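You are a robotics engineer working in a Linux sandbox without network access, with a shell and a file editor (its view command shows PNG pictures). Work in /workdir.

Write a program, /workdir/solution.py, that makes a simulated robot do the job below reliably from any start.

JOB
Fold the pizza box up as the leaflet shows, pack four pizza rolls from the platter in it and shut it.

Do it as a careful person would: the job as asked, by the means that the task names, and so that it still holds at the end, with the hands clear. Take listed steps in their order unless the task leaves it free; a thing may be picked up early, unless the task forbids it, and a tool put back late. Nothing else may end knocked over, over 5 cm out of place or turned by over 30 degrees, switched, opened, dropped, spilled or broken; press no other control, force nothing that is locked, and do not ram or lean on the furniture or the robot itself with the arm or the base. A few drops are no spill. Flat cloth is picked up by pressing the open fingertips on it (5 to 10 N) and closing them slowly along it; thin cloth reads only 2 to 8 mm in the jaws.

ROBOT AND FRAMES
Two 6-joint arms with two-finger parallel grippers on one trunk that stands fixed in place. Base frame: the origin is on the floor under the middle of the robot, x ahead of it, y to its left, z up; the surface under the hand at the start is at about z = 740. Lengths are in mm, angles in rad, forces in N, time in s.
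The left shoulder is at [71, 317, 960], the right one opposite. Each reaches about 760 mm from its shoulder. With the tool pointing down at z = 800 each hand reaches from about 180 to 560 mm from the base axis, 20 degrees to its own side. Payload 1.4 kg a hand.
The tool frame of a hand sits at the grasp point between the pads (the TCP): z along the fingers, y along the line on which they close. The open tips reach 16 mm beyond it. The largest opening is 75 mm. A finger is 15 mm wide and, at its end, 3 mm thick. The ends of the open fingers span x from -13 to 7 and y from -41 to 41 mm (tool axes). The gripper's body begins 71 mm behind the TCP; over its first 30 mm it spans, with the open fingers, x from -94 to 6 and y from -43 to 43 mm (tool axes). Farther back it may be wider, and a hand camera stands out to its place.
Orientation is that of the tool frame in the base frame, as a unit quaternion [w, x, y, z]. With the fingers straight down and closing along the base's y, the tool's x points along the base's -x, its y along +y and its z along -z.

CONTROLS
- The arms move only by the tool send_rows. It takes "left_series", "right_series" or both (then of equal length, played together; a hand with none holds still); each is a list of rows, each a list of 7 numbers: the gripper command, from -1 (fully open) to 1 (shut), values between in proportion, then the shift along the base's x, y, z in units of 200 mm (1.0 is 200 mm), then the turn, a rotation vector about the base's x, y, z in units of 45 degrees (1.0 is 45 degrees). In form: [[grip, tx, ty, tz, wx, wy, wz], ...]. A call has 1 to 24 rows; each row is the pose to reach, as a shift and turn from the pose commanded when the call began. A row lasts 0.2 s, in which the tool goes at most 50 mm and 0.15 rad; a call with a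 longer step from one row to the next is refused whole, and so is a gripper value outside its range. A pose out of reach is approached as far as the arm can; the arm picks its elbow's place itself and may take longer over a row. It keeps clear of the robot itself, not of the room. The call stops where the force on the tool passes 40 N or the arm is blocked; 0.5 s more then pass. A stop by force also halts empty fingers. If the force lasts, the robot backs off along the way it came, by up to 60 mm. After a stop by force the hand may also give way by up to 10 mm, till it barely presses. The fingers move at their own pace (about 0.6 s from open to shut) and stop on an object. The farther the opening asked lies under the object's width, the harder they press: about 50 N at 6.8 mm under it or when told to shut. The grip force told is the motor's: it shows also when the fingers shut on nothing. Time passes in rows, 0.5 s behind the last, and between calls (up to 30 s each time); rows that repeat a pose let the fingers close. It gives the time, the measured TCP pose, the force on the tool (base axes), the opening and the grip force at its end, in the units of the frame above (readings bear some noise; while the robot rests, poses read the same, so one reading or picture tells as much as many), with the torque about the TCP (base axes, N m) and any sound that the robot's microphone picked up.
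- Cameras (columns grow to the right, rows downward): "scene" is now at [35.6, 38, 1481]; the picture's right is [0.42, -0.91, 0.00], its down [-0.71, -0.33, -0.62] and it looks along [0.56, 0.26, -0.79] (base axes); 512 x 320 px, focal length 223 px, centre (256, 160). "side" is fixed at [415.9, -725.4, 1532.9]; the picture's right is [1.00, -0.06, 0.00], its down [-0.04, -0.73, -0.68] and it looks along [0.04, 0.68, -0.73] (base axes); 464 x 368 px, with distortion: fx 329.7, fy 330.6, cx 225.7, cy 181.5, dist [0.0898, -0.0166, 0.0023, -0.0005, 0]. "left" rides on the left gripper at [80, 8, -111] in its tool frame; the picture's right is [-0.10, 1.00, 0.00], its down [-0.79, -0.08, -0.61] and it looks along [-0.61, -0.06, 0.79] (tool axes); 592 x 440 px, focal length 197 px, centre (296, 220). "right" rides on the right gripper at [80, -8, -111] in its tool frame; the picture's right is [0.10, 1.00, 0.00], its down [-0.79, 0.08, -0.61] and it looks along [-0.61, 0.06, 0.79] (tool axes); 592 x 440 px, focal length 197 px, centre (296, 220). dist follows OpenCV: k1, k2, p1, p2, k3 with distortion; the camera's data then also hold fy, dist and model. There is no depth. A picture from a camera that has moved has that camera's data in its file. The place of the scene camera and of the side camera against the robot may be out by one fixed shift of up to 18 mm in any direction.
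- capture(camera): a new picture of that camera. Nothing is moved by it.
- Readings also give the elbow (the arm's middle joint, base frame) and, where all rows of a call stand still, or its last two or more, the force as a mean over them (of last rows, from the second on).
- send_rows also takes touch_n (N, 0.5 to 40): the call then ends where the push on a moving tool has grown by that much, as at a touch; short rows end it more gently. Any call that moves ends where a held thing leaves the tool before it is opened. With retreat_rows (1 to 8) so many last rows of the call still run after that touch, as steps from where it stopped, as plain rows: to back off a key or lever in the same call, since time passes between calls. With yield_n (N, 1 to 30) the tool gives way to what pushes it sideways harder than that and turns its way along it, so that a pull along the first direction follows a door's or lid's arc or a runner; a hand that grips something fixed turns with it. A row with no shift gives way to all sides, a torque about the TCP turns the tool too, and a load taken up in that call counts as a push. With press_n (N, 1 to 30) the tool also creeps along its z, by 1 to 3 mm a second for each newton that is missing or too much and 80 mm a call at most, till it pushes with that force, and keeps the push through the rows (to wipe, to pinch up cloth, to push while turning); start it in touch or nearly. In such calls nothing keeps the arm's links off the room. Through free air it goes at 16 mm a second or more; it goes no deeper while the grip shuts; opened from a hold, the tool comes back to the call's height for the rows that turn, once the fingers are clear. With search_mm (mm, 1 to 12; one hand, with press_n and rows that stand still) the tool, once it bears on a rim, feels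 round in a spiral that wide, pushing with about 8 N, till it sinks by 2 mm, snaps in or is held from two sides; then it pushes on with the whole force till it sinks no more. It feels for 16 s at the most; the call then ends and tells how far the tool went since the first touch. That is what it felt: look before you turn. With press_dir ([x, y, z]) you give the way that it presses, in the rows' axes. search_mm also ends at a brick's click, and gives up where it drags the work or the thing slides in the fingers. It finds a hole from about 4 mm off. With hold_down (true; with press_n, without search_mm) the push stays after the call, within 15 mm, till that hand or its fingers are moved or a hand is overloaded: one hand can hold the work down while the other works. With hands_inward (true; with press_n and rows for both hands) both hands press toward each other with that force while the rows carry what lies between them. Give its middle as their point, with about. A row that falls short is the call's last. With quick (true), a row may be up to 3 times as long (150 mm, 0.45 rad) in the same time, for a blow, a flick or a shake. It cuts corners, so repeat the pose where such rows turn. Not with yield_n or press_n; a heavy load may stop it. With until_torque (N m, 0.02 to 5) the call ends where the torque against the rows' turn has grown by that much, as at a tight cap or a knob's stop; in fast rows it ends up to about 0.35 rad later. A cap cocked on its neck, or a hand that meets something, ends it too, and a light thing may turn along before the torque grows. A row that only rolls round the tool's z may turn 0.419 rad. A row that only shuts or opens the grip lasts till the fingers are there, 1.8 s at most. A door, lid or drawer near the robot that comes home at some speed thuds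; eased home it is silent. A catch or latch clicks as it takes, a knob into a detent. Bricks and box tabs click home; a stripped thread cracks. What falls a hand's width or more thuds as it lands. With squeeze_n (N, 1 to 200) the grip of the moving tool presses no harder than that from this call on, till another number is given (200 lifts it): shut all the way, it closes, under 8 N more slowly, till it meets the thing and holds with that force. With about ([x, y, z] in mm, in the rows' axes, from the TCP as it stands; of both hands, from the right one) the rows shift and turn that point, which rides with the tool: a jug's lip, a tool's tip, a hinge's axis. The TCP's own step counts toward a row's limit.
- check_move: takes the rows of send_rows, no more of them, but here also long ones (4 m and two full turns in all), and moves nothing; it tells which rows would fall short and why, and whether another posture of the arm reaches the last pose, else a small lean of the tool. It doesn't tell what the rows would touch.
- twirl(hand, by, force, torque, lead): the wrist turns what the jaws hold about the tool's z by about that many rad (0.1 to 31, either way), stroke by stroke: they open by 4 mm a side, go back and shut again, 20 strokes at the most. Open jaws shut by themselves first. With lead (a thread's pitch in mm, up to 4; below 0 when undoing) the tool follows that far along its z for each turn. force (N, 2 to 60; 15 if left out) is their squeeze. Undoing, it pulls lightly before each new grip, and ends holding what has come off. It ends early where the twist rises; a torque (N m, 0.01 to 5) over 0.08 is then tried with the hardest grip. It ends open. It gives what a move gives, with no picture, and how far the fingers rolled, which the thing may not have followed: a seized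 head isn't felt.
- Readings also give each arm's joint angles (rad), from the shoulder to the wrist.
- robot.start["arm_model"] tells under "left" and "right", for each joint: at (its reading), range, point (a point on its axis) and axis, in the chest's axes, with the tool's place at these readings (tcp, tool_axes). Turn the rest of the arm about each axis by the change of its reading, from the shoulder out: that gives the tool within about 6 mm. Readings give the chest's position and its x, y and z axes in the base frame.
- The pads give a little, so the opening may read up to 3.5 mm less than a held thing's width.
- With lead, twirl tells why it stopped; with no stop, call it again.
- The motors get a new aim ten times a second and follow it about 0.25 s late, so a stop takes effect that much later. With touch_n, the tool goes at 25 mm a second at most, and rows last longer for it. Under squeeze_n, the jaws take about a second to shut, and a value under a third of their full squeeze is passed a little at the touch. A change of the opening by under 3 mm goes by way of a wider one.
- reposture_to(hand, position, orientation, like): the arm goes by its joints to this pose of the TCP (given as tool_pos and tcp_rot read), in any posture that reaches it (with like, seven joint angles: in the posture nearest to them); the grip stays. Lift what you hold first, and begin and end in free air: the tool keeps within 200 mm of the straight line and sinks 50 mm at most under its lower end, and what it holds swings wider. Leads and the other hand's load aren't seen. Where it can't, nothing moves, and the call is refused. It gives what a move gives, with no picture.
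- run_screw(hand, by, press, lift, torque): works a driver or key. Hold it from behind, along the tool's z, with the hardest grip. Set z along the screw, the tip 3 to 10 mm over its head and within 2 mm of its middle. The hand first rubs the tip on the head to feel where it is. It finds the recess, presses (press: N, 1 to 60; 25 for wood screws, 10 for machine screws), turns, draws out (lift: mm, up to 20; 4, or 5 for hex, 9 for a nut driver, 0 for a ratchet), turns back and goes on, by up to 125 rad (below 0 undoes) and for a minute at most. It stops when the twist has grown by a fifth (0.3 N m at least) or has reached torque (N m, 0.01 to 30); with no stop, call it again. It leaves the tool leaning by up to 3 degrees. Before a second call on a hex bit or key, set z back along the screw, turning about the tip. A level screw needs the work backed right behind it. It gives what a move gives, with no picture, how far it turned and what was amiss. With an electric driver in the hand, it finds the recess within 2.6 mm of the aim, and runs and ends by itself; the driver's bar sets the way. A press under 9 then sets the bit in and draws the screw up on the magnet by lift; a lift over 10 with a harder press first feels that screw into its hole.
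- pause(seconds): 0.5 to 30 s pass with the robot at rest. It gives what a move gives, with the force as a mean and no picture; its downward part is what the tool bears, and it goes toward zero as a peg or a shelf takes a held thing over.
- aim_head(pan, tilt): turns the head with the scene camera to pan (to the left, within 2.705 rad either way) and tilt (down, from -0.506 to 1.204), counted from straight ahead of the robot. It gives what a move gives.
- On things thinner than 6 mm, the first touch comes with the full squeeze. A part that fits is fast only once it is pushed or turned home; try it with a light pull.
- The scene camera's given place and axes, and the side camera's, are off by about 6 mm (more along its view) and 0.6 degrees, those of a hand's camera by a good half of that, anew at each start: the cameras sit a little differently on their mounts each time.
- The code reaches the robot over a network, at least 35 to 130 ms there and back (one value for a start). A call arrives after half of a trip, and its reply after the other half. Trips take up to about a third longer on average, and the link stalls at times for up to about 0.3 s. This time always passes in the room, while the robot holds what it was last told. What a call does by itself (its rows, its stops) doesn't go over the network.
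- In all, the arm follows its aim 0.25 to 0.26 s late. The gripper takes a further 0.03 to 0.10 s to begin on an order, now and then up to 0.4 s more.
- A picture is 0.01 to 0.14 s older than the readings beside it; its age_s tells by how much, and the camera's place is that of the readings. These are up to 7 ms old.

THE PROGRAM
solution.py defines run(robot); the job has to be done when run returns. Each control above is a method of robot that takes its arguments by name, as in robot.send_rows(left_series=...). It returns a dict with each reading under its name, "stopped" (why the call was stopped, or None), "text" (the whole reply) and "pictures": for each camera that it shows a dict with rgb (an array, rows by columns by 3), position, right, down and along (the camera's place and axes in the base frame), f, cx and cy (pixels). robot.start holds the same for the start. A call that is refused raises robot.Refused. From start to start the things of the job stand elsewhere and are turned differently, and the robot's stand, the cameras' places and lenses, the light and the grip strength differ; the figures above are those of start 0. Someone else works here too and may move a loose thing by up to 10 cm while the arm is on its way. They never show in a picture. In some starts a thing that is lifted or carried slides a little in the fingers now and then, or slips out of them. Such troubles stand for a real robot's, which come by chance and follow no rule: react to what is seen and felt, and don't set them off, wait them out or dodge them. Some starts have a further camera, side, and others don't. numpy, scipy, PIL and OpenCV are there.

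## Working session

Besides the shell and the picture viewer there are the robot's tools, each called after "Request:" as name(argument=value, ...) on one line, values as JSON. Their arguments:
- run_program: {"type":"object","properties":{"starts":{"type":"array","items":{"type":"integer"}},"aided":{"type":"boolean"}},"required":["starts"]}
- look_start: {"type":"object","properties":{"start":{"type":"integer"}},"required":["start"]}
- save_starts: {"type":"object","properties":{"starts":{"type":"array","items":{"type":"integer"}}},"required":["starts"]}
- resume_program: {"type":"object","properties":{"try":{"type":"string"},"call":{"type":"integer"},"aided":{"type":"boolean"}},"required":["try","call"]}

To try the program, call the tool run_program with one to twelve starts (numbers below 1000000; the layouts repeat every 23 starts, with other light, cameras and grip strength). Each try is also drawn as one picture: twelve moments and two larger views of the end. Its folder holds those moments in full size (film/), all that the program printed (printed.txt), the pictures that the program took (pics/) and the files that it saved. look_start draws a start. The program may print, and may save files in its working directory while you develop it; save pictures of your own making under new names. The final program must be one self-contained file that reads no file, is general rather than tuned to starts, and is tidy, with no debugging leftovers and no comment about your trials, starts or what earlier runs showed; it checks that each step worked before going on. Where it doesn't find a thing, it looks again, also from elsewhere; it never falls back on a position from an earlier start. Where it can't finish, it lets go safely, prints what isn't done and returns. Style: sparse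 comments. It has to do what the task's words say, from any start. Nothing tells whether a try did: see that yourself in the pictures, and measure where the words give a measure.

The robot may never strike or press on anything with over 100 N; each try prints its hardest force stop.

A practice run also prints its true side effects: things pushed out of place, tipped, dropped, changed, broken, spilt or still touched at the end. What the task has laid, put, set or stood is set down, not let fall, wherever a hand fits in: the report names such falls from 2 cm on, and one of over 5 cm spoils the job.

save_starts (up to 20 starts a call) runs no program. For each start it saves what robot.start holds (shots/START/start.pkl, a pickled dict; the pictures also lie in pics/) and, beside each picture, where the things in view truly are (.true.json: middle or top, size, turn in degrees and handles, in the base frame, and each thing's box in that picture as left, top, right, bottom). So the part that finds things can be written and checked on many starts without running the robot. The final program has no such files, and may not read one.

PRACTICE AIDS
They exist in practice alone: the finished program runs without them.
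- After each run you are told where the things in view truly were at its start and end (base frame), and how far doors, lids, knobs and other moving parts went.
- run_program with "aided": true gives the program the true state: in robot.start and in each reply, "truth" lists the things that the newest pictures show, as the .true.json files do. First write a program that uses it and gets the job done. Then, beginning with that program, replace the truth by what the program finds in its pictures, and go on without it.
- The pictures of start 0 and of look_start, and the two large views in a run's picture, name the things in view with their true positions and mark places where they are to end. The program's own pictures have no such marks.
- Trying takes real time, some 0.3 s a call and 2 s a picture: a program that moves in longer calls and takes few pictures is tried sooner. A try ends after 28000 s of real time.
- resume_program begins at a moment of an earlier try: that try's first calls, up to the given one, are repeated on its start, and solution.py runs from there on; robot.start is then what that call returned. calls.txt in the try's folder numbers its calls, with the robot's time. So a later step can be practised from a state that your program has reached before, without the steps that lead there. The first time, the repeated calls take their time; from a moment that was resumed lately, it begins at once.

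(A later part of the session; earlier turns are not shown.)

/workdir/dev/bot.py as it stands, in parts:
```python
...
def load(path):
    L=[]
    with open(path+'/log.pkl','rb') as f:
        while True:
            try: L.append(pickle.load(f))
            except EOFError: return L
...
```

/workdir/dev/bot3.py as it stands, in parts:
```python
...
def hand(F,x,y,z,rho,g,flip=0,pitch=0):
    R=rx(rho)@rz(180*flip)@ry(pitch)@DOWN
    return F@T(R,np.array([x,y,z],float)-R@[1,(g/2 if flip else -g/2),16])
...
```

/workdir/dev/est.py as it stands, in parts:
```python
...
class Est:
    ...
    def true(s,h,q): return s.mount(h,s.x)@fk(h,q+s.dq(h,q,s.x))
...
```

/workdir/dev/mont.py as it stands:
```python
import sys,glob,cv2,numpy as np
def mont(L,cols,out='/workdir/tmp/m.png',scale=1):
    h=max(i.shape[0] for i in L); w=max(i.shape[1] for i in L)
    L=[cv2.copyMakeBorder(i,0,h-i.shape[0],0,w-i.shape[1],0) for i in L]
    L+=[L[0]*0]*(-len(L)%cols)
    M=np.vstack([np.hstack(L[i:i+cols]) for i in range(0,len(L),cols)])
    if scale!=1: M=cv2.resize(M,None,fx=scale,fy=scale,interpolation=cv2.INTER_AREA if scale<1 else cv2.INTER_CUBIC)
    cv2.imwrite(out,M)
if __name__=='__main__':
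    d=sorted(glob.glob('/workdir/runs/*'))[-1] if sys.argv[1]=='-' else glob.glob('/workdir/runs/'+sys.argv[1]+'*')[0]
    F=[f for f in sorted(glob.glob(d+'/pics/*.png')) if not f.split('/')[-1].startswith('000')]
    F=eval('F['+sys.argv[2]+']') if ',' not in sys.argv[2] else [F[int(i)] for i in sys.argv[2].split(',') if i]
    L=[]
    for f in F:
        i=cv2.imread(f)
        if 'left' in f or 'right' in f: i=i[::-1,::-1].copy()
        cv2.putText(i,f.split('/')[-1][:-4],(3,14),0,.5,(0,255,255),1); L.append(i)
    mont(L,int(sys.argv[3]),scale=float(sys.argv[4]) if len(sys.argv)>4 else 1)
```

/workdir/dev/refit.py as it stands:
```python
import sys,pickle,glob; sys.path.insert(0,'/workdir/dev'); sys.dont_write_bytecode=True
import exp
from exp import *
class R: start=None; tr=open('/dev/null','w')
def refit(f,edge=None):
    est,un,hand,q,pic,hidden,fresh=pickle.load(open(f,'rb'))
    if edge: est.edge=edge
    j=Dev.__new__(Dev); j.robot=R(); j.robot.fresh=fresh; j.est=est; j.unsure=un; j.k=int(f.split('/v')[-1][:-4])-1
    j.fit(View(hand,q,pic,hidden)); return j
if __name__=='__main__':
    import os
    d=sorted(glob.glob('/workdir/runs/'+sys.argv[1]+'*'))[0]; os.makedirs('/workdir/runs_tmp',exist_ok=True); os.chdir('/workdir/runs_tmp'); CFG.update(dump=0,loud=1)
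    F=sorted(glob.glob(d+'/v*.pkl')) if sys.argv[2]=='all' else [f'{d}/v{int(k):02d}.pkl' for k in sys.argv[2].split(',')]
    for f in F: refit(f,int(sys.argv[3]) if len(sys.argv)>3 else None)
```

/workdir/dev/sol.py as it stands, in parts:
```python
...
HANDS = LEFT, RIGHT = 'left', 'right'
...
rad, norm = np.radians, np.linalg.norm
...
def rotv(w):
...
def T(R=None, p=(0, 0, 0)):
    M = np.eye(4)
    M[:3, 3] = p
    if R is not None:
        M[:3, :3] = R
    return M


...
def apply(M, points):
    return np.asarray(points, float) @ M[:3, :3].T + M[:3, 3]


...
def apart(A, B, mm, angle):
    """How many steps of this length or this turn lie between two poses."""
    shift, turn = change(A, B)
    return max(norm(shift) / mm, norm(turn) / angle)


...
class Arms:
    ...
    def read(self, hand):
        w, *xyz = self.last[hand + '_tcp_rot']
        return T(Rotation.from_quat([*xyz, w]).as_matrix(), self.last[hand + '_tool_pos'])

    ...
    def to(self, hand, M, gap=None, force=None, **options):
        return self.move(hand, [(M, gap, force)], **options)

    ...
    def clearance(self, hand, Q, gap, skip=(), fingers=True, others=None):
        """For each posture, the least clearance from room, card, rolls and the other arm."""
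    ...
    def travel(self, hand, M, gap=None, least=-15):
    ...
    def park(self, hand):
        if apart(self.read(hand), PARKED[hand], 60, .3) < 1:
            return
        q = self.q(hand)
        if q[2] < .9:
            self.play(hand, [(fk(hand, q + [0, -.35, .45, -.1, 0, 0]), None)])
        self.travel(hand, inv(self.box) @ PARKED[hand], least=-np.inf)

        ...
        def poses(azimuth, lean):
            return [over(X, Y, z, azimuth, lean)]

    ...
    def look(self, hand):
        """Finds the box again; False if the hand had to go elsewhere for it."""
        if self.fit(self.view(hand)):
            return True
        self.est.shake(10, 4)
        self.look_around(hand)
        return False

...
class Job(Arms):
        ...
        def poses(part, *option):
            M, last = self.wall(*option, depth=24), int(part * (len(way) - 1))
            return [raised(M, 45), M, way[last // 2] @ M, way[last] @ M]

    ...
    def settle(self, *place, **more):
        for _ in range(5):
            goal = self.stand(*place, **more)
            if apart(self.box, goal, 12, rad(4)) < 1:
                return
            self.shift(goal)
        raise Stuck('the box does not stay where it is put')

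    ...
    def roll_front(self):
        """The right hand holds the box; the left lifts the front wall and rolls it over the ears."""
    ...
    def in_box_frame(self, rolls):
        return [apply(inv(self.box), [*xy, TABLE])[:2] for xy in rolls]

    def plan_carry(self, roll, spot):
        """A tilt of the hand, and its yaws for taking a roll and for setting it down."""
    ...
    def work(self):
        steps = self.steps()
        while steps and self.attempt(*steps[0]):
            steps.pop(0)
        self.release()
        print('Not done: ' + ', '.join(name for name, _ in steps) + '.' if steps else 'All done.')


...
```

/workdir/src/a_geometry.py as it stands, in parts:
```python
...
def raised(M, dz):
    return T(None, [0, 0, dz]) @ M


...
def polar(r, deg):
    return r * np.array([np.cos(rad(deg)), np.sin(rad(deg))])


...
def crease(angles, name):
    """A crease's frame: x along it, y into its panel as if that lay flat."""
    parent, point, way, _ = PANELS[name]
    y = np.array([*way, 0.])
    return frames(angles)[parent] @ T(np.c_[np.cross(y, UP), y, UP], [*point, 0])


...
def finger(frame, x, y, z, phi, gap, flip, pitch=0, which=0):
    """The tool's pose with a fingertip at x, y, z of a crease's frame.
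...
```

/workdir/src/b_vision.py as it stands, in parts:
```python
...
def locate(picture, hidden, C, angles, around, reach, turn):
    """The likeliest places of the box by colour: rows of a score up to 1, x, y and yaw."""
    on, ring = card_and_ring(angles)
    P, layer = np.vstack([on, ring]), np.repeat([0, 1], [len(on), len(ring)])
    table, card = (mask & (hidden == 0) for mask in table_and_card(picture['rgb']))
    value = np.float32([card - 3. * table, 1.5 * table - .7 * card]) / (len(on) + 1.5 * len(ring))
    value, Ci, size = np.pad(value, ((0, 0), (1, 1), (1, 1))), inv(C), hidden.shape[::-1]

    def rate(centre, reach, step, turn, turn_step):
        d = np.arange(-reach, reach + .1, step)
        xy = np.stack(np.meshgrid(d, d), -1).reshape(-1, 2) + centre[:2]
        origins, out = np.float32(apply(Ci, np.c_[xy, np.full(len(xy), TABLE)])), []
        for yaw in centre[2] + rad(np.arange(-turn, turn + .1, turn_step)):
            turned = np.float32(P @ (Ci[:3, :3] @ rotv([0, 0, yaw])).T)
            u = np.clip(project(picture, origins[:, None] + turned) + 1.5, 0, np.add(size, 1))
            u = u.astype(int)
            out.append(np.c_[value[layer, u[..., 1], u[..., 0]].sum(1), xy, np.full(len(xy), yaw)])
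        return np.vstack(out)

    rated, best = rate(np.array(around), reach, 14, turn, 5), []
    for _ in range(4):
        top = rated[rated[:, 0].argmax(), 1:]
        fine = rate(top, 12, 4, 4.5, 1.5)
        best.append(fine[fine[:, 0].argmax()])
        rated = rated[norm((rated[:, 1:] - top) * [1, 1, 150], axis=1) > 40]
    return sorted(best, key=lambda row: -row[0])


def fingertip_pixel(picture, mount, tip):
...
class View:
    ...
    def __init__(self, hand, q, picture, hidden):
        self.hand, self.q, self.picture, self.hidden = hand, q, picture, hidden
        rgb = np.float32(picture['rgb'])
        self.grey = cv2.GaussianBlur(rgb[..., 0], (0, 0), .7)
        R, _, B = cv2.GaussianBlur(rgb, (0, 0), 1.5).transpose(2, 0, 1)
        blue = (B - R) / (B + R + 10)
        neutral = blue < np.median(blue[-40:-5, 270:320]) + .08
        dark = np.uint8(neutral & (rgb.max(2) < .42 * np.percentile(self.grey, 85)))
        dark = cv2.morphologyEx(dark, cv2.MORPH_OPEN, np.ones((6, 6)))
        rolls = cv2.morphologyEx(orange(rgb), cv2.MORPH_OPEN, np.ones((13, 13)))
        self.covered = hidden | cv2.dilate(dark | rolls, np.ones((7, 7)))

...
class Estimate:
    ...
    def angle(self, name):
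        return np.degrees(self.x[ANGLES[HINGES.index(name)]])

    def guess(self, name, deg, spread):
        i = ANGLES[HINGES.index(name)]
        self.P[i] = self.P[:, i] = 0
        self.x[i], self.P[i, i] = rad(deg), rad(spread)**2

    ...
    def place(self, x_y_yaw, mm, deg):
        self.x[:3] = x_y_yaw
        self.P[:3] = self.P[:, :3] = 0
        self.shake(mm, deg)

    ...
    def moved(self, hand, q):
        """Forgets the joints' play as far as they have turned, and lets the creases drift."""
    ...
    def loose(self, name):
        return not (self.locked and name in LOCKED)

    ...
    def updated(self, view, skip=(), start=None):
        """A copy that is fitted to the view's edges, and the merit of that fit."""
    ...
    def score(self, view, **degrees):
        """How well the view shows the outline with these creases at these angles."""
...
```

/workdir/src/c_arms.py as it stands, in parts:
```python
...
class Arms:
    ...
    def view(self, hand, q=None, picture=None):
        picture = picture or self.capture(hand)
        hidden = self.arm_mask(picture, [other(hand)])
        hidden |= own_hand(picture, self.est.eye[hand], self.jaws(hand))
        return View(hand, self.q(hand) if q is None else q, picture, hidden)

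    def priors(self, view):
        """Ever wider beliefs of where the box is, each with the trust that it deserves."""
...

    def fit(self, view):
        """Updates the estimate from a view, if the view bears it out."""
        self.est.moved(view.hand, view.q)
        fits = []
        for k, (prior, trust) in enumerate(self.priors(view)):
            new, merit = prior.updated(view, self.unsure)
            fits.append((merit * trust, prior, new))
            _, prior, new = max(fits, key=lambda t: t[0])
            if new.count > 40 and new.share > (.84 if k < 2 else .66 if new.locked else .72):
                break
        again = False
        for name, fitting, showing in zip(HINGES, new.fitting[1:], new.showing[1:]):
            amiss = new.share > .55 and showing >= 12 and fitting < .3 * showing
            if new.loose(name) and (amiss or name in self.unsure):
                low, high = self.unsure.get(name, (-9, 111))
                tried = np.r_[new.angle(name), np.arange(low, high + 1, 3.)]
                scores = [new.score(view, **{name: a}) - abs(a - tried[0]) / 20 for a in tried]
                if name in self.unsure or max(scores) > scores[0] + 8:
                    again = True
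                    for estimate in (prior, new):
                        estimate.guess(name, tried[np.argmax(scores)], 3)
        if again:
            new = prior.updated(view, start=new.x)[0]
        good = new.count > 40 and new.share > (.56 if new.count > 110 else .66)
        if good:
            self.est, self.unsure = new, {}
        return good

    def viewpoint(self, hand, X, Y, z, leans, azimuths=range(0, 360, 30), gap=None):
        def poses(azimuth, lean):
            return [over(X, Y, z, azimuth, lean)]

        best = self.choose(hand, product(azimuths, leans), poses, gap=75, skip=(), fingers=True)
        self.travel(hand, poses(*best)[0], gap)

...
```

View /workdir/tmp/m.png

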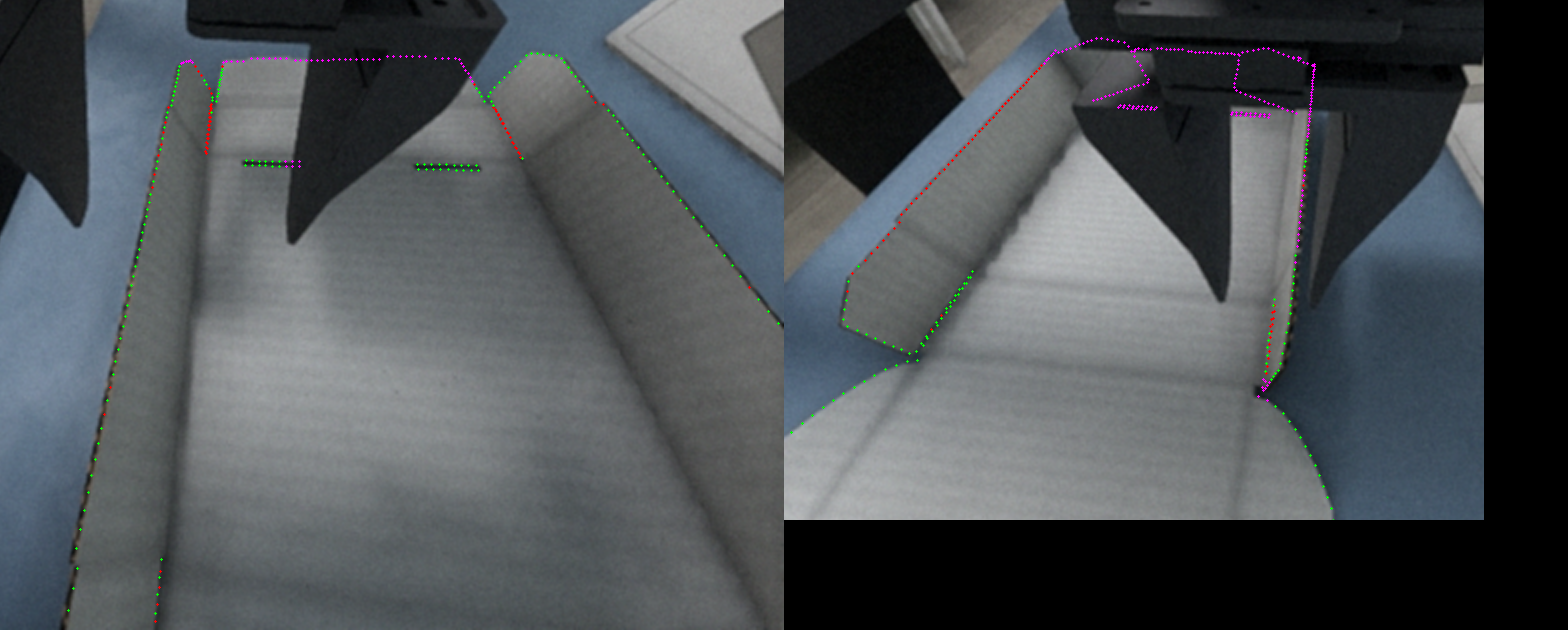

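```bash
cd /workdir; python3 - <<'EOF'
p='src/b_vision.py'; s=open(p).read()
a=s.index("        rgb = np.float32(picture['rgb'])\n        self.grey"); b=s.index("        dark = cv2.morphologyEx(dark")
s=s[:a]+"""        rgb = np.float32(picture['rgb'])
        R, _, B = cv2.GaussianBlur(rgb, (0, 0), 1).transpose(2, 0, 1)
        cast = np.median((B / (R + 1))[-40:-5, 270:320])
        blue = np.maximum(B / cast - 1.06 * R, 0)
        self.grey = np.maximum(cv2.GaussianBlur(rgb[..., 0], (0, 0), .7) - .8 * blue, 0)
        dark = np.uint8((blue < .12 * R + 1) & (rgb.max(2) < .42 * np.percentile(self.grey, 85)))
"""+s[b:]
open(p,'w').write(s)
EOF
dev/mk; time python3 dev/refit.py 069 all 210 | cut -c1-150 | sed -n '1,4p;8p;10p;17,34p;52p'
```

```text
  look 1 r  [222] n226 s0.99 hand[-22.9 -18.    1.6] box[-30.3  20.8   0.7]  
  look 2 r  [370] n373 s0.99 hand[ 1.9  2.1 -0.1] box[ 0.5  2.9 -0.9]  
  look 3 r  [194] n196 s0.99 hand[-0.5  0.9 -1.6] box[-0.8 -0.6 -0.3]  
  look 4 r  [356] n361 s0.97 hand[-1.1 -1.1  0.6] box[ 0.6  0.1 -0.2]  
  look 8 r  [7, 63, -17] n69 s0.87 hand[1.9 0.9 1.1] box[-8.9  0.   1. ] fS:22/18 LOST
  look 10 r  [135] n150 s0.88 hand[-2.6 -2.9 -2. ] box[4.6 2.4 0.2]  
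  look 17 r  [84, 155] n167 s0.89 hand[-0.9 -0.3 -0. ] box[ 6.1 -1.9 -0.9] nS:21/16 
  look 18 r  [166] n176 s0.90 hand[-0.3 -0.4  0.1] box[-0.1 -0.5  0.1] nS:22/16 
  look 19 r  [107, 110, 79, 168] n190 s0.81 hand[ 0.2  0.6 -0.2] box[-0.9 -2.2  0.2] nS:66/67 
  look 20 r  [130, 134, 134] n160 s0.73 hand[0.3 0.4 0.7] box[-0.4 -0.8 -0.1]  
  look 21 r  [80, 82, 49, 130] n159 s0.73 hand[ 0.1 -0.   0.2] box[ 1.5  1.  -0.1] nS:72/72 
  look 22 l  [288] n309 s0.88 hand[-20.8  10.4  -5.4] box[ 1.  -1.  -0.3]  
  look 23 l  [323] n342 s0.91 hand[ 1.9 -2.4 -0.3] box[ 0.5 -1.1 -0.3]  
  look 24 l  [187] n207 s0.85 hand[-0.3 -1.9  0.3] box[ 0.1 -0.  -0.1]  
  look 25 l  [353] n382 s0.87 hand[1.6 2.4 2. ] box[0.1 0.7 0.3]  
  look 26 r  [130, 131, 131] n146 s0.82 hand[-0.4  0.1 -1.5] box[-1.1 -1.3 -0. ]  
  look 27 r  [190, 207] n230 s0.84 hand[-0.3  0.1 -0.7] box[-3.7 -0.1 -0.3] nFE:85/84 
  look 28 r  [196, 201, 196] n227 s0.79 hand[-0.7  1.7  0.7] box[ 0.5 -0.4 -0.2]  
  look 29 r  [147, 172] n183 s0.89 hand[ 0.8 -0.7 -0.1] box[ 2.5 -1.3  0.2] fFE:83/84 
  look 30 r  [103, 104, 101, 100, 91, -14, 94] n137 s0.67 hand[0.6 1.  0.4] box[-0.3 -0.6 -0.2]  
  look 31 r  [154, 152, 154] n180 s0.78 hand[ 0.4 -0.2 -0.7] box[-0.3  0.6  0.1]  
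  look 32 r  [98, 99, 107, 99, 97, -34, -11] n135 s0.65 hand[0.1 1.8 1. ] box[-0.6 -1.8 -0.3]  
  look 33 r  [157, 157, 158] n182 s0.79 hand[ 0.2 -0.3 -0.5] box[-1.2 -1.7 -0.4]  
  look 34 r  [86, 87, 88, 83, 69, -49, -12] n116 s0.66 hand[-0.5  1.6  0.5] box[-0.7 -1.2 -0.1]  
  look 52 r  [74, 74, 75, 68, 68, -36, -41] n108 s0.62 hand[0.4 0.1 1.1] box[ 1.5 -3.4 -0.2]  LOST
real	0m43.597s
user	1m7.793s
sys	0m1.336s
```

```bash
cd /workdir; python3 - <<'EOF'
p='src/c_arms.py'; s=open(p).read()
a=s.index("    def fit(self, view):"); b=s.index("    def viewpoint(")
s=s[:a]+'''    def explain(self, view, prior):
        """Fits a belief to a view, searching the angles of creases that are unsure or amiss."""
        new, merit = prior.updated(view, self.unsure)
        if new.share < .5:
            return new, merit
        again = False
        for name, fitting, showing in zip(HINGES, new.fitting[1:], new.showing[1:]):
            if new.loose(name) and (name in self.unsure or showing >= 12 and fitting < .3 * showing):
                low, high = self.unsure.get(name, (-9, 111))
                tried = np.r_[new.angle(name), np.arange(low, high + 1, 3.)]
                scores = [new.score(view, **{name: a}) - abs(a - tried[0]) / 20 for a in tried]
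                if name in self.unsure or max(scores) > scores[0] + 8:
                    again = True
                    for estimate in (prior, new):
                        estimate.guess(name, tried[np.argmax(scores)], 3)
        return prior.updated(view, start=new.x) if again else (new, merit)

    def fit(self, view):
        """Updates the estimate from a view, if the view bears it out."""
        self.est.moved(view.hand, view.q)
        fits = []
        for k, (prior, trust) in enumerate(self.priors(view)):
            new, merit = self.explain(view, prior)
            fits.append((merit * trust, new))
            new = max(fits, key=lambda t: t[0])[1]
            if new.count > 40 and new.share > (.84 if k < 2 else .66 if new.locked else .72):
                break
        good = new.count > 40 and new.share > (.56 if new.count > 100 else .66)
        if good:
            self.est, self.unsure = new, {}
        return good

'''+s[b:]
open(p,'w').write(s)
EOF
dev/mk; time python3 dev/refit.py 069 8,17,19,21,27,52 210 | cut -c1-150;  python3 - <<'EOF'
import cv2,sys
sys.path.insert(0,'dev')
from mont import mont
a=cv2.imread('runs_tmp/o52.png')[180:880,0:900]; b=cv2.imread('runs_tmp/o17.png')[180:880,200:1100]
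mont([a,b],2,scale=.85)
EOF
```

```text
  look 8 r  [7, 63, -17, 36, 146] n152 s0.93 hand[ 1.   0.8 -0.1] box[-10.1  -0.8   0.7] fS:18/18 
  look 17 r  [84, 155] n167 s0.89 hand[-0.9 -0.3 -0. ] box[ 6.1 -1.9 -0.9] nS:21/16 
  look 19 r  [107, 168, 110, 169, 79, 157] n190 s0.81 hand[ 0.2  0.6 -0.2] box[-0.9 -2.2  0.2] nS:66/67 
  look 21 r  [80, 130, 82, 138, 49, 90] n164 s0.76 hand[-0.8 -0.3 -0.3] box[ 0.6 -0.  -0.1] nS:72/72 
  look 27 r  [190, 207, 192, 204, 189, 204] n230 s0.84 hand[-0.3  0.1 -0.7] box[-3.7 -0.1 -0.3] nFE:85/84 
  look 52 r  [74, 74, 75, 68, 68, -36, -41] n107 s0.62 hand[-1.   2.4  0.7] box[-0.6 -0.6 -0.1]  
real	0m10.340s
user	0m15.621s
sys	0m0.172s
```

View /workdir/tmp/m.png

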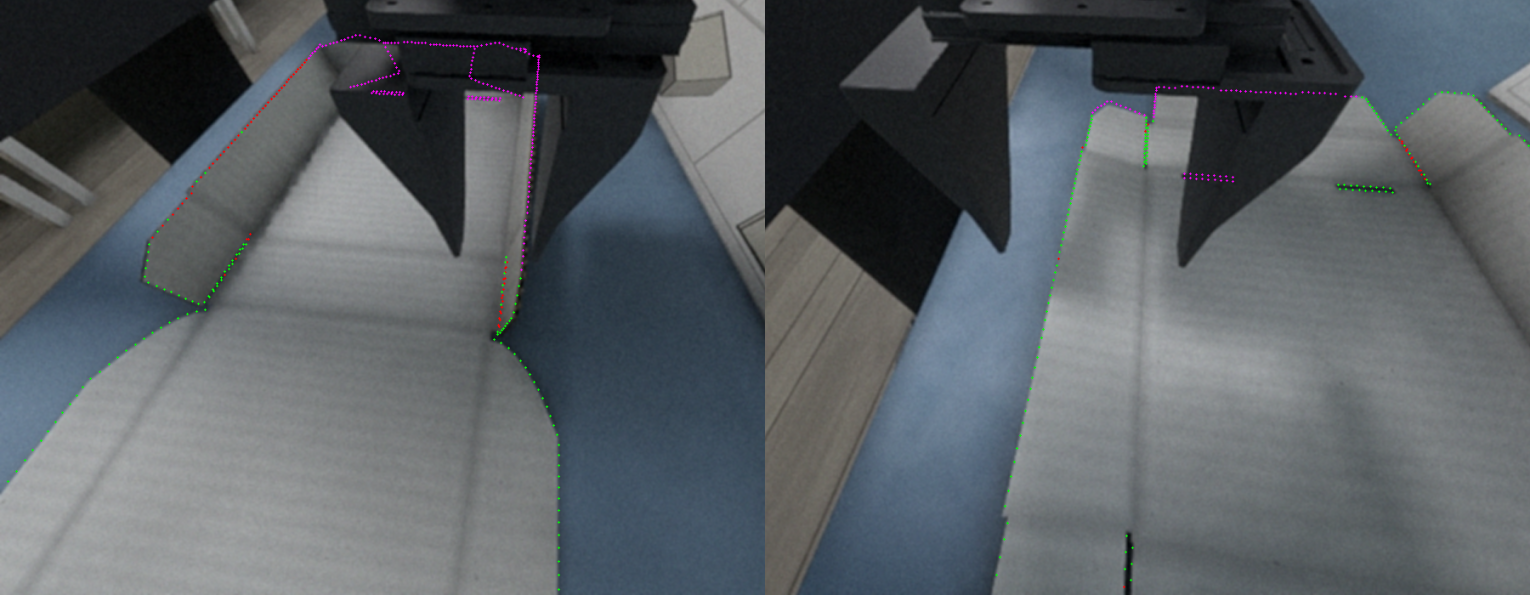

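```bash
cd /workdir; sed -i 's/(0, 0), .7) - .8 \* blue, 0)/(0, 0), .7) - 1.5 * blue, 0)/' src/b_vision.py; dev/mk; python3 dev/refit.py 069 1,2,3,4,8,10,17,19,20,21,24,26,28,30,32,34,52 210 | cut -c1-150
```

```text
  look 1 r  [223] n227 s0.99 hand[-23.1 -18.    1.4] box[-30.5  20.8   0.7]  
  look 2 r  [367] n370 s0.98 hand[ 1.8  2.1 -0.4] box[ 0.4  2.8 -1. ]  
  look 3 r  [195] n196 s0.99 hand[-0.7  0.8 -1.9] box[-0.9 -0.8 -0.4]  
  look 4 r  [359] n363 s0.98 hand[-1.1 -1.2  0.4] box[ 0.5  0.4 -0.2]  
  look 8 r  [9, 64, -9, 44, 29, 64, 144] n151 s0.92 hand[-1.5  4.3  0. ] box[-12.6   1.5   1.3] fS:18/18 
  look 10 r  [133] n148 s0.87 hand[-2.6 -2.9 -2.1] box[4.6 2.4 0.2]  
  look 17 r  [83, 158] n169 s0.90 hand[-1.  -0.5 -0. ] box[ 5.9 -2.2 -0.8] nS:18/16 
  look 19 r  [107, 164, 109, 164, 86, 166] n188 s0.80 hand[ 0.   0.2 -0.2] box[-1.3 -2.9  0.3] nS:66/67 
  look 20 r  [135, 132, 131] n163 s0.75 hand[0.3 0.4 0.6] box[-0.5 -1.  -0.1]  
  look 21 r  [65, 130, 82, 141, 47, 87] n166 s0.77 hand[-1.  -0.7 -0.3] box[ 0.3 -0.8 -0. ] nS:72/72 
  look 24 l  [187] n207 s0.84 hand[-0.5 -1.1 -0.3] box[0.1 0.6 0.1]  
  look 26 r  [129, 134, 134] n146 s0.82 hand[-0.5  0.  -1.7] box[-1.3 -1.5 -0. ]  
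  look 28 r  [204, 210, 201] n233 s0.81 hand[-0.6  1.6  0.4] box[ 0.6 -0.3 -0.2]  
  look 30 r  [122, 130, 128] n155 s0.76 hand[ 1.9 -0.3  0.6] box[ 1.5 -2.2 -0.2]  
  look 32 r  [113, 122, 121] n151 s0.73 hand[1.5 0.5 1.3] box[ 1.3 -3.6 -0.3]  
  look 34 r  [94, 98, 96, 92, 91, -29, 1] n124 s0.71 hand[1.  0.8 0.9] box[ 0.7 -2.5  0.1]  
  look 52 r  [86, 94, 97, 96, 92, -48, -44] n121 s0.69 hand[0.6 0.  0.6] box[ 1.5 -3.9 -0. ]  
```

```bash
cd /workdir; sed -i 's/(0, 0), .7) - 1.5 \* blue, 0)/(0, 0), .7) - 1.3 * blue, 0)/' src/b_vision.py; python3 - <<'EOF'
p='src/c_arms.py'; s=open(p).read()
a="""        for _ in range(4):
            best, before = self.choose(hand, options, poses, *cost, **room), self.box
            self.travel(hand, poses(*best)[0], opening)
            if self.look(hand) and apart(before, self.box, 15, .08) < 1:
                return best
            if apart(before, self.box, 45, .2) > 1:
                break
"""
b="""        unseen = 0
        for _ in range(5):
            best, before = self.choose(hand, options, poses, *cost, **room), self.box
            self.travel(hand, poses(*best)[0], opening)
            if unseen == 2:
                return best
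            seen, kept = self.look(hand), apart(before, self.box, 15, .08) < 1
            if seen and kept:
                return best
            unseen = unseen + 1 if kept else 0
            if apart(before, self.box, 45, .2) > 1:
                break
"""
assert a in s; open(p,'w').write(s.replace(a,b))
EOF
dev/mk; cat > dev/dry.py <<'EOF'
"""kinematic dry run: no physics, no pictures"""
import sys,pickle,glob,json,traceback,time; sys.path.insert(0,'/workdir/dev'); sys.dont_write_bytecode=True
import sol
from sol import *
np.set_printoptions(precision=1,suppress=True,linewidth=220,legacy='1.25')
EDGE=[286,210,278,286,254,218,258,290,218,314,348,246,204,324,272,200,236,278,330,272,278,266,276]
def names():
    f=sys._getframe(1); o=[]
    while f: o.append(f.f_code.co_name); f=f.f_back
    return o
class Rob:
    class Refused(Exception): pass
    def __init__(s,start): s.start=start; s.st={k:v for k,v in start.items() if k!='pictures'}; s.n=0; s.rows=0
    def aim_head(s,**k): pass
    def pause(s,**k): pass
    def send_rows(s,**k):
        h='left' if 'left_series' in k else 'right'; R=np.array(k[h+'_series']); A=s.job.command[h]; s.n+=1; s.rows+=len(R); prev=A
        for r in R:
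            M=T(rotv(r[4:]*rad(45))@A[:3,:3],A[:3,3]+200*r[1:4]); assert apart(prev,M,50,.15)<=1; prev=M
        st=s.st=dict(s.st); st[h+'_tool_pos']=M[:3,3]; x,y,z,w=Rotation.from_matrix(M[:3,:3]).as_quat(); st[h+'_tcp_rot']=[w,x,y,z]
        N=names(); th=50 if 'carry' in N else 9 if 'seat' in N or 'press_tabs' in N else 3
        st[h+'_finger_gap']=max((1-R[-1,0])*37.5,th); st['stopped']=None; st['text']='click' if 'press_tabs' in N and 'let_go' not in N and 'grip' not in N and 'travel' not in N and 'exact' not in N else ''
        return st
class Dry(Job):
    def view(s,*a): return None
    def capture(s,c): return None
    def survey(s,hand,spots):
        for k,(X,Y,z,lean) in enumerate(spots):
            try: s.viewpoint(hand,X,Y,z,(-lean,lean),range(20*k,360,60),75)
            except Stuck: print('   no survey spot',hand,k)
        s.est.eye[hand]=np.eye(4)
    def fit(s,v):
        N=names()
        if 'pinch' in N and 'approach' not in N:
            for n in s.unsure: s.est.guess(n,17,1)
        s.unsure={}; return True
    def follow(s,hand,M,gap=None,*a,**k): s.to(hand,M,gap); return 0
    def overview(s,pan=0):
        for h in HANDS: s.park(h)
        return None,None
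    def find(s):
        s.overview(); s.survey(RIGHT,[(-20,0,50,0),(-130,20,90,20),(-230,30,90,20),(-30,30,70,20)])
    def squeeze(s,name,*a,**k):
        Job.squeeze(s,name,*a,**k); s.peak[name]=160; s.est.guess(name,88,1)
    def choose(s,hand,options,poses,cost=lambda *o:0,**room):
        options=list(options); best=Job.choose(s,hand,options,poses,cost,**room); r=s.rate(hand,poses(*best),**room); N=[n for n in names()[1:] if n not in('approach',)]
        if V or r<.15 and N[0]!='viewpoint': print('  ',N[0],hand[0],best,round(r,2))
        return best
    def route(s,hand,goal,gap):
        Q,spare=Job.route(s,hand,goal,gap)
        if spare<-2: print('   tight',names()[2:5],hand,round(spare))
        return Q,spare
    def shift(s,goal):
        Job.shift(s,goal); print('  shift',s.est.x[:2].round(),round(np.degrees(s.est.x[2])-90))
    def drag(s,goal):
        Job.drag(s,goal); print('  drag',s.est.x[:2].round())
    def carry(s,roll,spot):
        print('  carry',roll,spot,s.plan_carry(roll,spot)) if V else 0
        s.target=roll; Job.carry(s,roll,spot); k=np.argmin([norm(p-roll) for p in s.in_box_frame(s.world)]); s.world[k]=apply(s.box,[*spot,0])[:2]
    def lid_state(s):
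        s.park(LEFT); s.viewpoint(RIGHT,110,90,130,(-30,-15,15,30)); return dict(LID=92)
    def attempt(s,name,step):
        try: step(); return True
        except Stuck as e:
            print('  STUCK',name,e,'<'.join(f'{f.name}:{f.lineno}' for f in traceback.extract_tb(sys.exc_info()[2])[::-1] if f.filename.endswith('sol.py'))); return False
V='-v' in sys.argv
for L in [int(a) for a in sys.argv[1:] if a!='-v']:
    st=pickle.load(open(f'/workdir/shots/{L}/start.pkl','rb')); th=[t for f in glob.glob(f'/workdir/shots/{L}/pics/*.true.json') for t in (lambda d:d if isinstance(d,list) else d.get('things',d.get('truth')))(json.load(open(f)))]
    box=next(t for t in th if t['name']=='pizza box'); rolls={tuple(t['centre'][:2]) for t in th if t['name']=='pizza roll'}
    r=Rob(st); j=r.job=Dry(r); j.est.place([*box['centre'][:2],rad((box['yaw']-90)%360)],1,1); j.est.edge=EDGE[L]; j.world=[np.array(x) for x in rolls]; j.rolls=list(j.world)
    sol.find_rolls=lambda *a:list(j.world)
    print('layout',L,j.est.x[:2],round(np.degrees(j.est.x[2])-90),'edge',EDGE[L],'rolls',len(rolls)); t=time.time()
    j.work(); print('  calls',r.n,'rows',r.rows,'cpu',round(time.time()-t))
EOF
export OMP_NUM_THREADS=1; timeout 500 python3 dev/dry.py -v 1 2>&1 | tail -70
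```

```text
layout 1 [354. -84.] 1 edge 210 rolls 4
   viewpoint r (300, 0) 0.97
   viewpoint r (260, 20) 0.99
   viewpoint r (220, 20) 0.99
   viewpoint r (240, 20) 0.99
   foldable r (0, 1) 0.93
   foldable r (45, 1, 84, 120) 0.56
   pinch r (0, 1) 0.93
   crimp r (45, 1, 84, 147) 0.54
   shift r (1, 'fS', -40, 1, 0, 0) 1.0
  shift [ 385. -195.] 0
   pinch r (0, 0) 0.98
   crimp r (0, 0, 84, 120) 1.0
   squeeze r (0, 0) 1.0
   viewpoint l (240, -15) 0.96
   viewpoint l (260, -25) 0.99
   viewpoint l (280, -35) 0.99
   ears l (0, 45, 0) 0.98
   ear r (0, 0, 162) 0.96
   ear r (1, 24, 162) 0.98
   ear r (1, 0, 162) 0.96
   ear r (0, 0, 162) 0.97
   shift r (1, 'nS', -40, 0, 0, 0) 0.97
  shift [ 385. -182.] 0
  STUCK lock the front wall the place is out of reach choose:949<roll_front:1492<front:1559
Not done: lock the front wall, crease the wings and the flap, raise the back wall, pack the rolls, shut the lid.
  calls 114 rows 671 cpu 6
```

```bash
cd /workdir; grep -n "def front" -A48 dev/job.py | cut -c1-260 | head -90
```

```text
105:    def front(s):
106-        Hf=lambda:crease(s.ang,'FW')
107-        wall=lambda x,fl,p:finger(crease(s.ang,'nS'),x,*pol(26,s.e.ang('nS')),s.e.ang('nS')+2,0,fl,p,0)
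108-        def pose(fl,p,I,O=None,phi=45):
109-            d=np.subtract(I if O is None else O,I); g=np.linalg.norm(d)
110-            return finger(Hf(),0,*I,90+np.degrees(np.arctan2(d[1],d[0])) if g else phi,g,fl,p,-1),g
111-        def tip(fw,wt,iw,r=28): return pol(48.1,fw)+pol(6.6,fw+wt)+pol(r,fw+wt+iw)+pol(1.5,fw+wt+iw-90)
112-        lift=[(87,10)]+[tip(a,8,6)+pol(3,a-90) for a in(10,25,40,55,70,85)]+[tip(90,20,10)+[2,1]]
113-        roll=[(tip(89,35,12),(8,32)),(tip(85,55,15),(8,28)),(tip(86,70,25),(4,25)),(tip(87,75,45),(3.5,21)),((-24,24),(4,15)),((-16,15),(4,15))]
114-        make=lambda *o:[pose(*o,I)[0] for I in lift[::2]]+[pose(*o,*r)[0] for r in roll]+[up(pose(*o,*roll[-1])[0],60)]
115-        _,o=s.choose([L_],itertools.product((0,1),(0,-10,10,-20,20)),make,30,NAMES,lambda o:abs(o[1])/50)
116-        Q=iks(L_,[s.aim(L_,M) for M in make(*o)])[0]; s.travel(L_,pose(*o,(125,45))[0],0)
117-        w=s.reach(R_,itertools.product((-68,68),(0,1),(0,-15,15,-30,30)),lambda *w:[up(wall(*w),45),wall(*w)],30,lambda w:abs(w[2])/200+wall(*w)[0,3]/200,30,Q)
118-        print('front',o,w); M=wall(*w); s.exact(R_,M,30,1.5); s.move(R_,[(M,0)]*2); s.e.guess('nS',s.e.ang('nS'),3); s.e.shake(2,1); s.look(L_); s.show=['FW','WT','IW','nS','fS','nFE','fFE']
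119-        M=s.cmd[R_]; s.play(R_,[(s.B@about([-96.6,0,0],[0,-rad(8),0])@inv(s.B)@M,0)],step=8); s.say('pitched',R_)
120-        s.exact(L_,pose(*o,(118,12))[0],0,2); s.move(L_,[pose(*o,lift[0])],step=15); s.say('under',L_,Hf())
121-        s.play(R_,[(up(M,-5),0)],step=8); s.say('down',R_)
122-        for I in lift[1:]: s.follow(L_,*pose(*o,I),tol=4,tries=2); s.say(f'{I.round()}',L_,Hf())
123-        for r in roll: s.follow(L_,*pose(*o,*r),tol=3,most=14); s.say(f'{np.round(r[0])} {s.push(L_,s.lag(L_)).round()}',L_,Hf(),-side(o[0]))
124-        X=pose(*o,(-8,14),(1.5,14))[0]; s.follow(L_,X,20); s.o=o; s.M=M
125-    def seat(s,z=14,N=30,turn=16):
126-        Hf=lambda:crease(s.ang,'FW'); o=s.o; M=s.M; X=finger(Hf(),0,-3.3,z,90,0,*o,0)
127-        s.play(L_,[(s.cmd[L_],12)]*2); s.say('shut',L_,Hf())
128-        s.play(L_,[(s.cmd[L_],0)]*2,squeeze_n=N); s.say('shut',L_,Hf()); A=s.at(L_)
129-        for a in np.arange(4,turn+1,4):
130-            Y=Hf()@about([0,1.5,48],[rad(a),0,0])@inv(Hf())@A; s.to(L_,Y,0,[0,0,-a*.6]); s.say(f'roll{a}',L_,Hf())
131-            if 'click' in s.last['text']: break
132-        s.to(L_,A,35,squeeze_n=200); s.say('open',L_,Hf()); s.to(L_,up(X@T(rx(0)),60)); s.say('up',L_,Hf())
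133-        s.e.lock(); s.e.shake(4,2); s.look(L_); s.play(R_,[(M,30)]); s.play(R_,[(up(M,50),30)]); s.say('end',R_)
134-    def bw(s):
135-        l=s.th['lid']; d=np.subtract(l['centre'],l['pivot']); tot=np.degrees(np.arctan2(d[2],-d[:2]@s.B[:2,0])); return f"BW {tot-l['now']:.0f} piv{l['pivot']}"
136-    def rock(s,top=80):
137-        wall=lambda x,fl,p:finger(crease(s.ang,'nS'),x,*pol(22,s.e.ang('nS')),s.e.ang('nS'),0,fl,p,0)
138-        turn=lambda a:about([-96.6,0,0],[0,-rad(a),0])
139-        make=lambda *w:[up(wall(*w),45)]+[turn(a)@wall(*w) for a in np.linspace(0,top,5)]
140-        w=s.reach(R_,itertools.product((0,),(0,1),(0,-15,15,-30,30)),make,30,lambda w:abs(w[2])/200); M=wall(*w); print('rock',w)
141-        s.exact(R_,M,30,1.5); s.move(R_,[(M,0)]*2); s.show=['BW','LID','nBE','fBE','nW','fW','FL']
142-        for a in(20,40,60,top): s.move(R_,[(up(turn(b)@M,-3),0) for b in np.linspace(a-15,a,4)]); s.say(f'rock{a}',R_)
143-        s.move(R_,[(turn(b)@M,0) for b in np.linspace(top,0,14)]); s.say('back',R_); s.to(R_,M,30); s.to(R_,up(M,50)); s.e.shake(5,2); s.e.guess('BW',s.now('BW'),3); s.look(R_); print(s.e.ang('BW'),s.bw())
144-    def lidtip(s,fl,p,b,l,off=1.5):
145-        r=np.interp(b+l,[50,95],[158,125])
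146-        return finger(crease(s.ang*0,'BW'),0,*(pol(48.1,b)+pol(r,b+l)+pol(off,b+l-90)),np.interp(b+l,[90,180],[45,70]),0,fl,p,-1)
147-    def shut(s,b1=88):
148-        Hf=lambda:crease(s.ang,'BW'); b0=s.e.ang('BW'); pose=s.lidtip
149-        wall=lambda x,fl,p:finger(crease(s.ang,'FW'),x,-3.3,20,90,0,fl,p,0)
150-        arc=[(b,4) for b in np.linspace(b0,b1,5)]+[(b1,l) for l in(15,25,35)]
151-        make=lambda *o:[pose(*o,b0,0,30)]+[pose(*o,*a) for a in arc+[(b1,60),(b1,90)]]
152-        _,o=s.choose([R_],itertools.product((0,1),(0,-15,15)),make,0,NAMES,lambda o:abs(o[1])/100)
153-        Q=iks(R_,[s.aim(R_,M) for M in make(*o)[:-2]])[0]; s.travel(R_,back(make(*o)[0],60),0)
```

```bash
cd /workdir; cat > tmp/f1.py <<'EOF'
import sys; sys.argv=['x']; sys.path.insert(0,'/workdir/dev')
from dry import *
st=pickle.load(open(f'/workdir/shots/1/start.pkl','rb'))
r=Rob(st); j=r.job=Dry(r); j.est.place([385,-182,rad(90)],1,1); j.overview()
for n,a in dict(nS=75,fS=75,nFE=84,fFE=84,nBE=84,fBE=84).items(): j.est.guess(n,a,1)
def pose(flip, pitch, inner, outer=None):
    span = np.subtract(inner if outer is None else outer, inner)
    phi = 90 + np.degrees(np.arctan2(span[1], span[0])) if span.any() else 45
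    return finger(j.crease('FW'), 0, *inner, phi, norm(span), flip, pitch, -1), norm(span)
def behind(wall, top, inner):
    return (polar(48.1, wall) + polar(6.6, wall + top) + polar(28, wall + top + inner)+ polar(1.5, wall + top + inner - 90))
path = ([((87, 10),)] + [(behind(a, 8, 6) + polar(3, a - 90),) for a in range(10, 86, 15)]
                + [(behind(90, 20, 10) + [2, 1],), (behind(89, 35, 12), (8, 32)),
                   (behind(85, 55, 15), (8, 28)), (behind(86, 70, 25), (4, 25)),
                   (behind(87, 75, 45), (3.5, 21)), ((-24, 24), (4, 15)), ((-16, 15), (4, 15))])
for x,y in ((385,-182),(385,-160),(405,-182),(420,-150)):
  j.est.place([x,y,rad(90)],1,1); print(x,y)
  for flip,pitch in product((0,1),(0,-20,20)):
    Q,m=zip(*[ik(LEFT,j.aim(LEFT,pose(flip,pitch,*t)[0])) for t in path])
    print(flip,pitch,np.int_(100*np.array(m)),np.int_(j.clearance(LEFT,np.array(Q),30,NAMES,False)))
EOF
python3 tmp/f1.py
```

```text
385 -182
0 0 [82 83 83 85 86 88 90 91 77 86 88 64 37 -7] [ 34  42  62  80  94 103 107 105  63  67  74  78  80  85]
0 -20 [ 83  84  85  89  93  99 105 107  93 104 112 116  98  40] [35 43 63 65 65 66 67 66 64 65 65 65 65 64]
0 20 [ 59  58  56  52  46  38  30  23  44  33  12  -5  -7 -11] [13 21 41 59 68 72 75 77 46 47 51 52 50 57]
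1 0 [-37 -35 -33 -30 -26 -21 -17 -14  -9 -13 -16 -18 -17 -13] [35 43 63 81 95 98 91 86 64 68 75 75 70 69]
1 -20 [-11 -10  -9  -7  -4  -1   0   3   9   4   0  -4  -6  -6] [16 23 43 61 75 79 72 65 42 49 53 52 46 41]
1 20 [-79 -76 -74 -70 -64 -58 -52 -47 -50 -49 -45 -41 -37 -26] [ 35  42  62  80  94 103 107 106  63  67  74  78  80  82]
385 -160
0 0 [ 80  81  82  83  84  86  88  89  75  84 100  77  51   1] [ 34  42  62  80  94 103 107 105  63  67  74  78  79  89]
0 -20 [ 79  80  81  84  88  93  99 103  91  97 111 119 114  57] [35 43 63 65 65 66 67 66 64 65 65 65 65 64]
0 20 [ 64  63  61  58  52  46  38  32  51  41  22   5  -7 -12] [13 21 41 59 66 70 73 74 46 47 50 52 51 57]
1 0 [-44 -42 -39 -36 -31 -26 -22 -18 -14 -18 -20 -21 -21 -16] [ 35  43  63  81  95 104  99  93  64  68  75  79  74  69]
1 -20 [-16 -15 -13 -11  -8  -5  -1   0   6   1  -3  -7  -9  -9] [16 23 43 61 75 83 80 73 41 49 53 54 51 43]
1 20 [-87 -84 -82 -77 -72 -65 -58 -53 -57 -56 -50 -46 -40 -29] [ 35  42  62  80  94 103 107 105  63  67  74  78  80  90]
405 -182
0 0 [82 82 83 84 85 87 88 85 76 85 71 48 22 -7] [ 34  42  62  80  94 103 107 105  63  67  74  78  79  87]
0 -20 [ 91  92  94  97 102 107 112 110  98 108 114 113  84  28] [35 43 63 81 85 86 86 86 64 68 75 79 80 84]
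0 20 [ 39  38  36  32  26  19  11   5  24  14  -5  -7  -7 -12] [13 21 38 43 48 52 55 56 45 46 49 51 49 56]
1 0 [-40 -38 -36 -33 -29 -25 -21 -17 -12 -17 -20 -21 -21 -16] [ 35  43  63  81  95 103  97  92  64  68  75  79  79  80]
1 -20 [-14 -13 -12 -10  -7  -4  -1   0   6   1  -3  -7 -10 -10] [15 23 43 61 75 83 76 71 48 49 52 53 53 51]
1 20 [-82 -80 -77 -73 -68 -62 -56 -51 -54 -53 -49 -45 -40 -29] [34 42 62 80 93 95 96 95 63 67 74 78 80 84]
420 -150
0 0 [79 79 80 81 82 83 85 86 71 81 74 53 29 -7] [ 34  41  62  79  93 102 105 105  63  67  74  78  79  88]
0 -20 [ 93  93  95  97 101 106 111 115 100 109 121 122  95  43] [ 35  42  63  80  94 101 101 101  64  68  75  78  80  90]
0 20 [ 31  30  28  25  21  15   8   3  19  11  -5  -7  -7 -13] [13 16 21 26 30 34 36 37 26 28 31 43 49 56]
1 0 [-53 -50 -48 -44 -40 -35 -30 -26 -22 -25 -28 -29 -28 -23] [ 35  42  63  80  94 104 108 106  64  68  75  79  80  88]
1 -20 [-23 -22 -20 -18 -15 -11  -8  -5   0  -4 -10 -14 -16 -17] [15 23 43 61 74 84 88 85 48 49 52 53 53 61]
1 20 [-95 -93 -90 -86 -81 -75 -68 -63 -69 -66 -59 -54 -47 -35] [34 42 62 75 78 80 81 81 63 67 73 73 73 78]
```

```bash
cd /workdir; cat >> tmp/f1.py <<'EOF'
print()
for x,y in ((385,-182),(385,-160),(405,-182),(420,-150),(360,-182),(370,-200)):
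  j.est.place([x,y,rad(90)],1,1); print(x,y)
  for flip,pitch in product((0,),(-10,-20,-30)):
    M=pose(flip,pitch,*path[-1])[0]
    Q,m=zip(*[ik(LEFT,j.aim(LEFT,raised(M,d))) for d in (0,20,40,60)])
    print(flip,pitch,np.int_(100*np.array(m)),np.round(Q[-1],2).tolist())
EOF
python3 tmp/f1.py | tail -24; grep -h "^front" runs/06*/out.txt runs/05*/out.txt | head
```

```text
385 -182
0 -10 [11  8  4  0] [0.85, 1.16, 0.6, 1.27, 1.69, 0.84]
0 -20 [40 37 33 28] [0.9, 0.95, 1.0, 0.97, 1.83, 0.87]
0 -30 [67 64 61 56] [0.95, 0.83, 1.25, 0.74, 1.98, 0.88]
385 -160
0 -10 [27 24 21 16] [0.82, 1.02, 0.86, 1.14, 1.69, 0.81]
0 -20 [57 54 50 45] [0.87, 0.86, 1.16, 0.89, 1.83, 0.84]
0 -30 [86 83 79 74] [0.92, 0.75, 1.39, 0.66, 1.98, 0.86]
405 -182
0 -10 [-1 -4 -7 -7] [0.82, 1.34, 0.24, 1.44, 1.69, 0.81]
0 -20 [28 25 21 17] [0.87, 1.02, 0.87, 1.02, 1.83, 0.84]
0 -30 [56 54 50 45] [0.92, 0.88, 1.16, 0.76, 1.97, 0.85]
420 -150
0 -10 [10  8  4  0] [0.76, 1.16, 0.59, 1.26, 1.68, 0.75]
0 -20 [43 40 36 31] [0.8, 0.94, 1.03, 0.93, 1.81, 0.77]
0 -30 [73 71 67 62] [0.85, 0.81, 1.3, 0.67, 1.95, 0.78]
360 -182
0 -10 [27 24 20 15] [0.89, 1.03, 0.85, 1.16, 1.7, 0.88]
0 -20 [54 51 47 42] [0.94, 0.88, 1.13, 0.92, 1.84, 0.91]
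0 -30 [80 77 73 68] [0.99, 0.78, 1.34, 0.71, 2.0, 0.93]
370 -200
0 -10 [ 6  4  0 -3] [0.89, 1.21, 0.49, 1.33, 1.7, 0.89]
0 -20 [34 31 27 22] [0.94, 0.99, 0.93, 1.01, 1.84, 0.91]
0 -30 [59 56 53 48] [1.0, 0.86, 1.19, 0.79, 2.0, 0.93]
```

```bash
cd /workdir; cat > dev/ed.py <<'EOF'
class F:
    def __init__(s,p): s.p='/workdir/src/'+{'a':'a_geometry','b':'b_vision','c':'c_arms','d':'d_job'}[p]+'.py'; s.s=open(s.p).read()
    def rep(s,a,b,n=1):
        assert s.s.count(a)==n,(a,s.s.count(a)); s.s=s.s.replace(a,b); s.save(); return s
    def span(s,a,b,new):
        i=s.s.index(a); j=s.s.index(b,i+1); s.s=s.s[:i]+new+s.s[j:]; s.save(); return s
    def save(s): open(s.p,'w').write(s.s)
EOF
python3 - <<'EOF'
import sys; sys.path.insert(0,'dev')
from ed import F
d=F('d')
d.rep("""            self.settle(385, 55, -182)
            self.roll_front()""","""            self.settle(385, 55)
            self.park(RIGHT)
            self.roll_front()""")
d.rep("y=-195, front=200","y=-190, front=200")
d.rep("product(FLIPS, (0, -10, 10, -20, 20)), poses","product(FLIPS, (0, -10, 10, -20, 20, -30)), poses")
EOF
dev/mk; export OMP_NUM_THREADS=1; timeout 500 python3 dev/dry.py -v 1 2>&1 | tail -n +21
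```

```text
   ear r (1, 0, 162) 0.96
   ear r (0, 0, 162) 0.97
   roll_front l (0, -20) 0.88
   roll_front r (-66, 0, -15) 0.98
   press_tabs r (0,) 0.96
   shift r (1, 'nS', -40, 1, 0, 0) 0.98
  shift [ 420. -190.] 0
   pinch r (-10, 1) 0.63
  STUCK crease the wings and the flap the place is out of reach choose:949<approach:957<crimp:1296<fold:1375<lid_edges:1406
Not done: crease the wings and the flap, raise the back wall, pack the rolls, shut the lid.
  calls 165 rows 816 cpu 6
```

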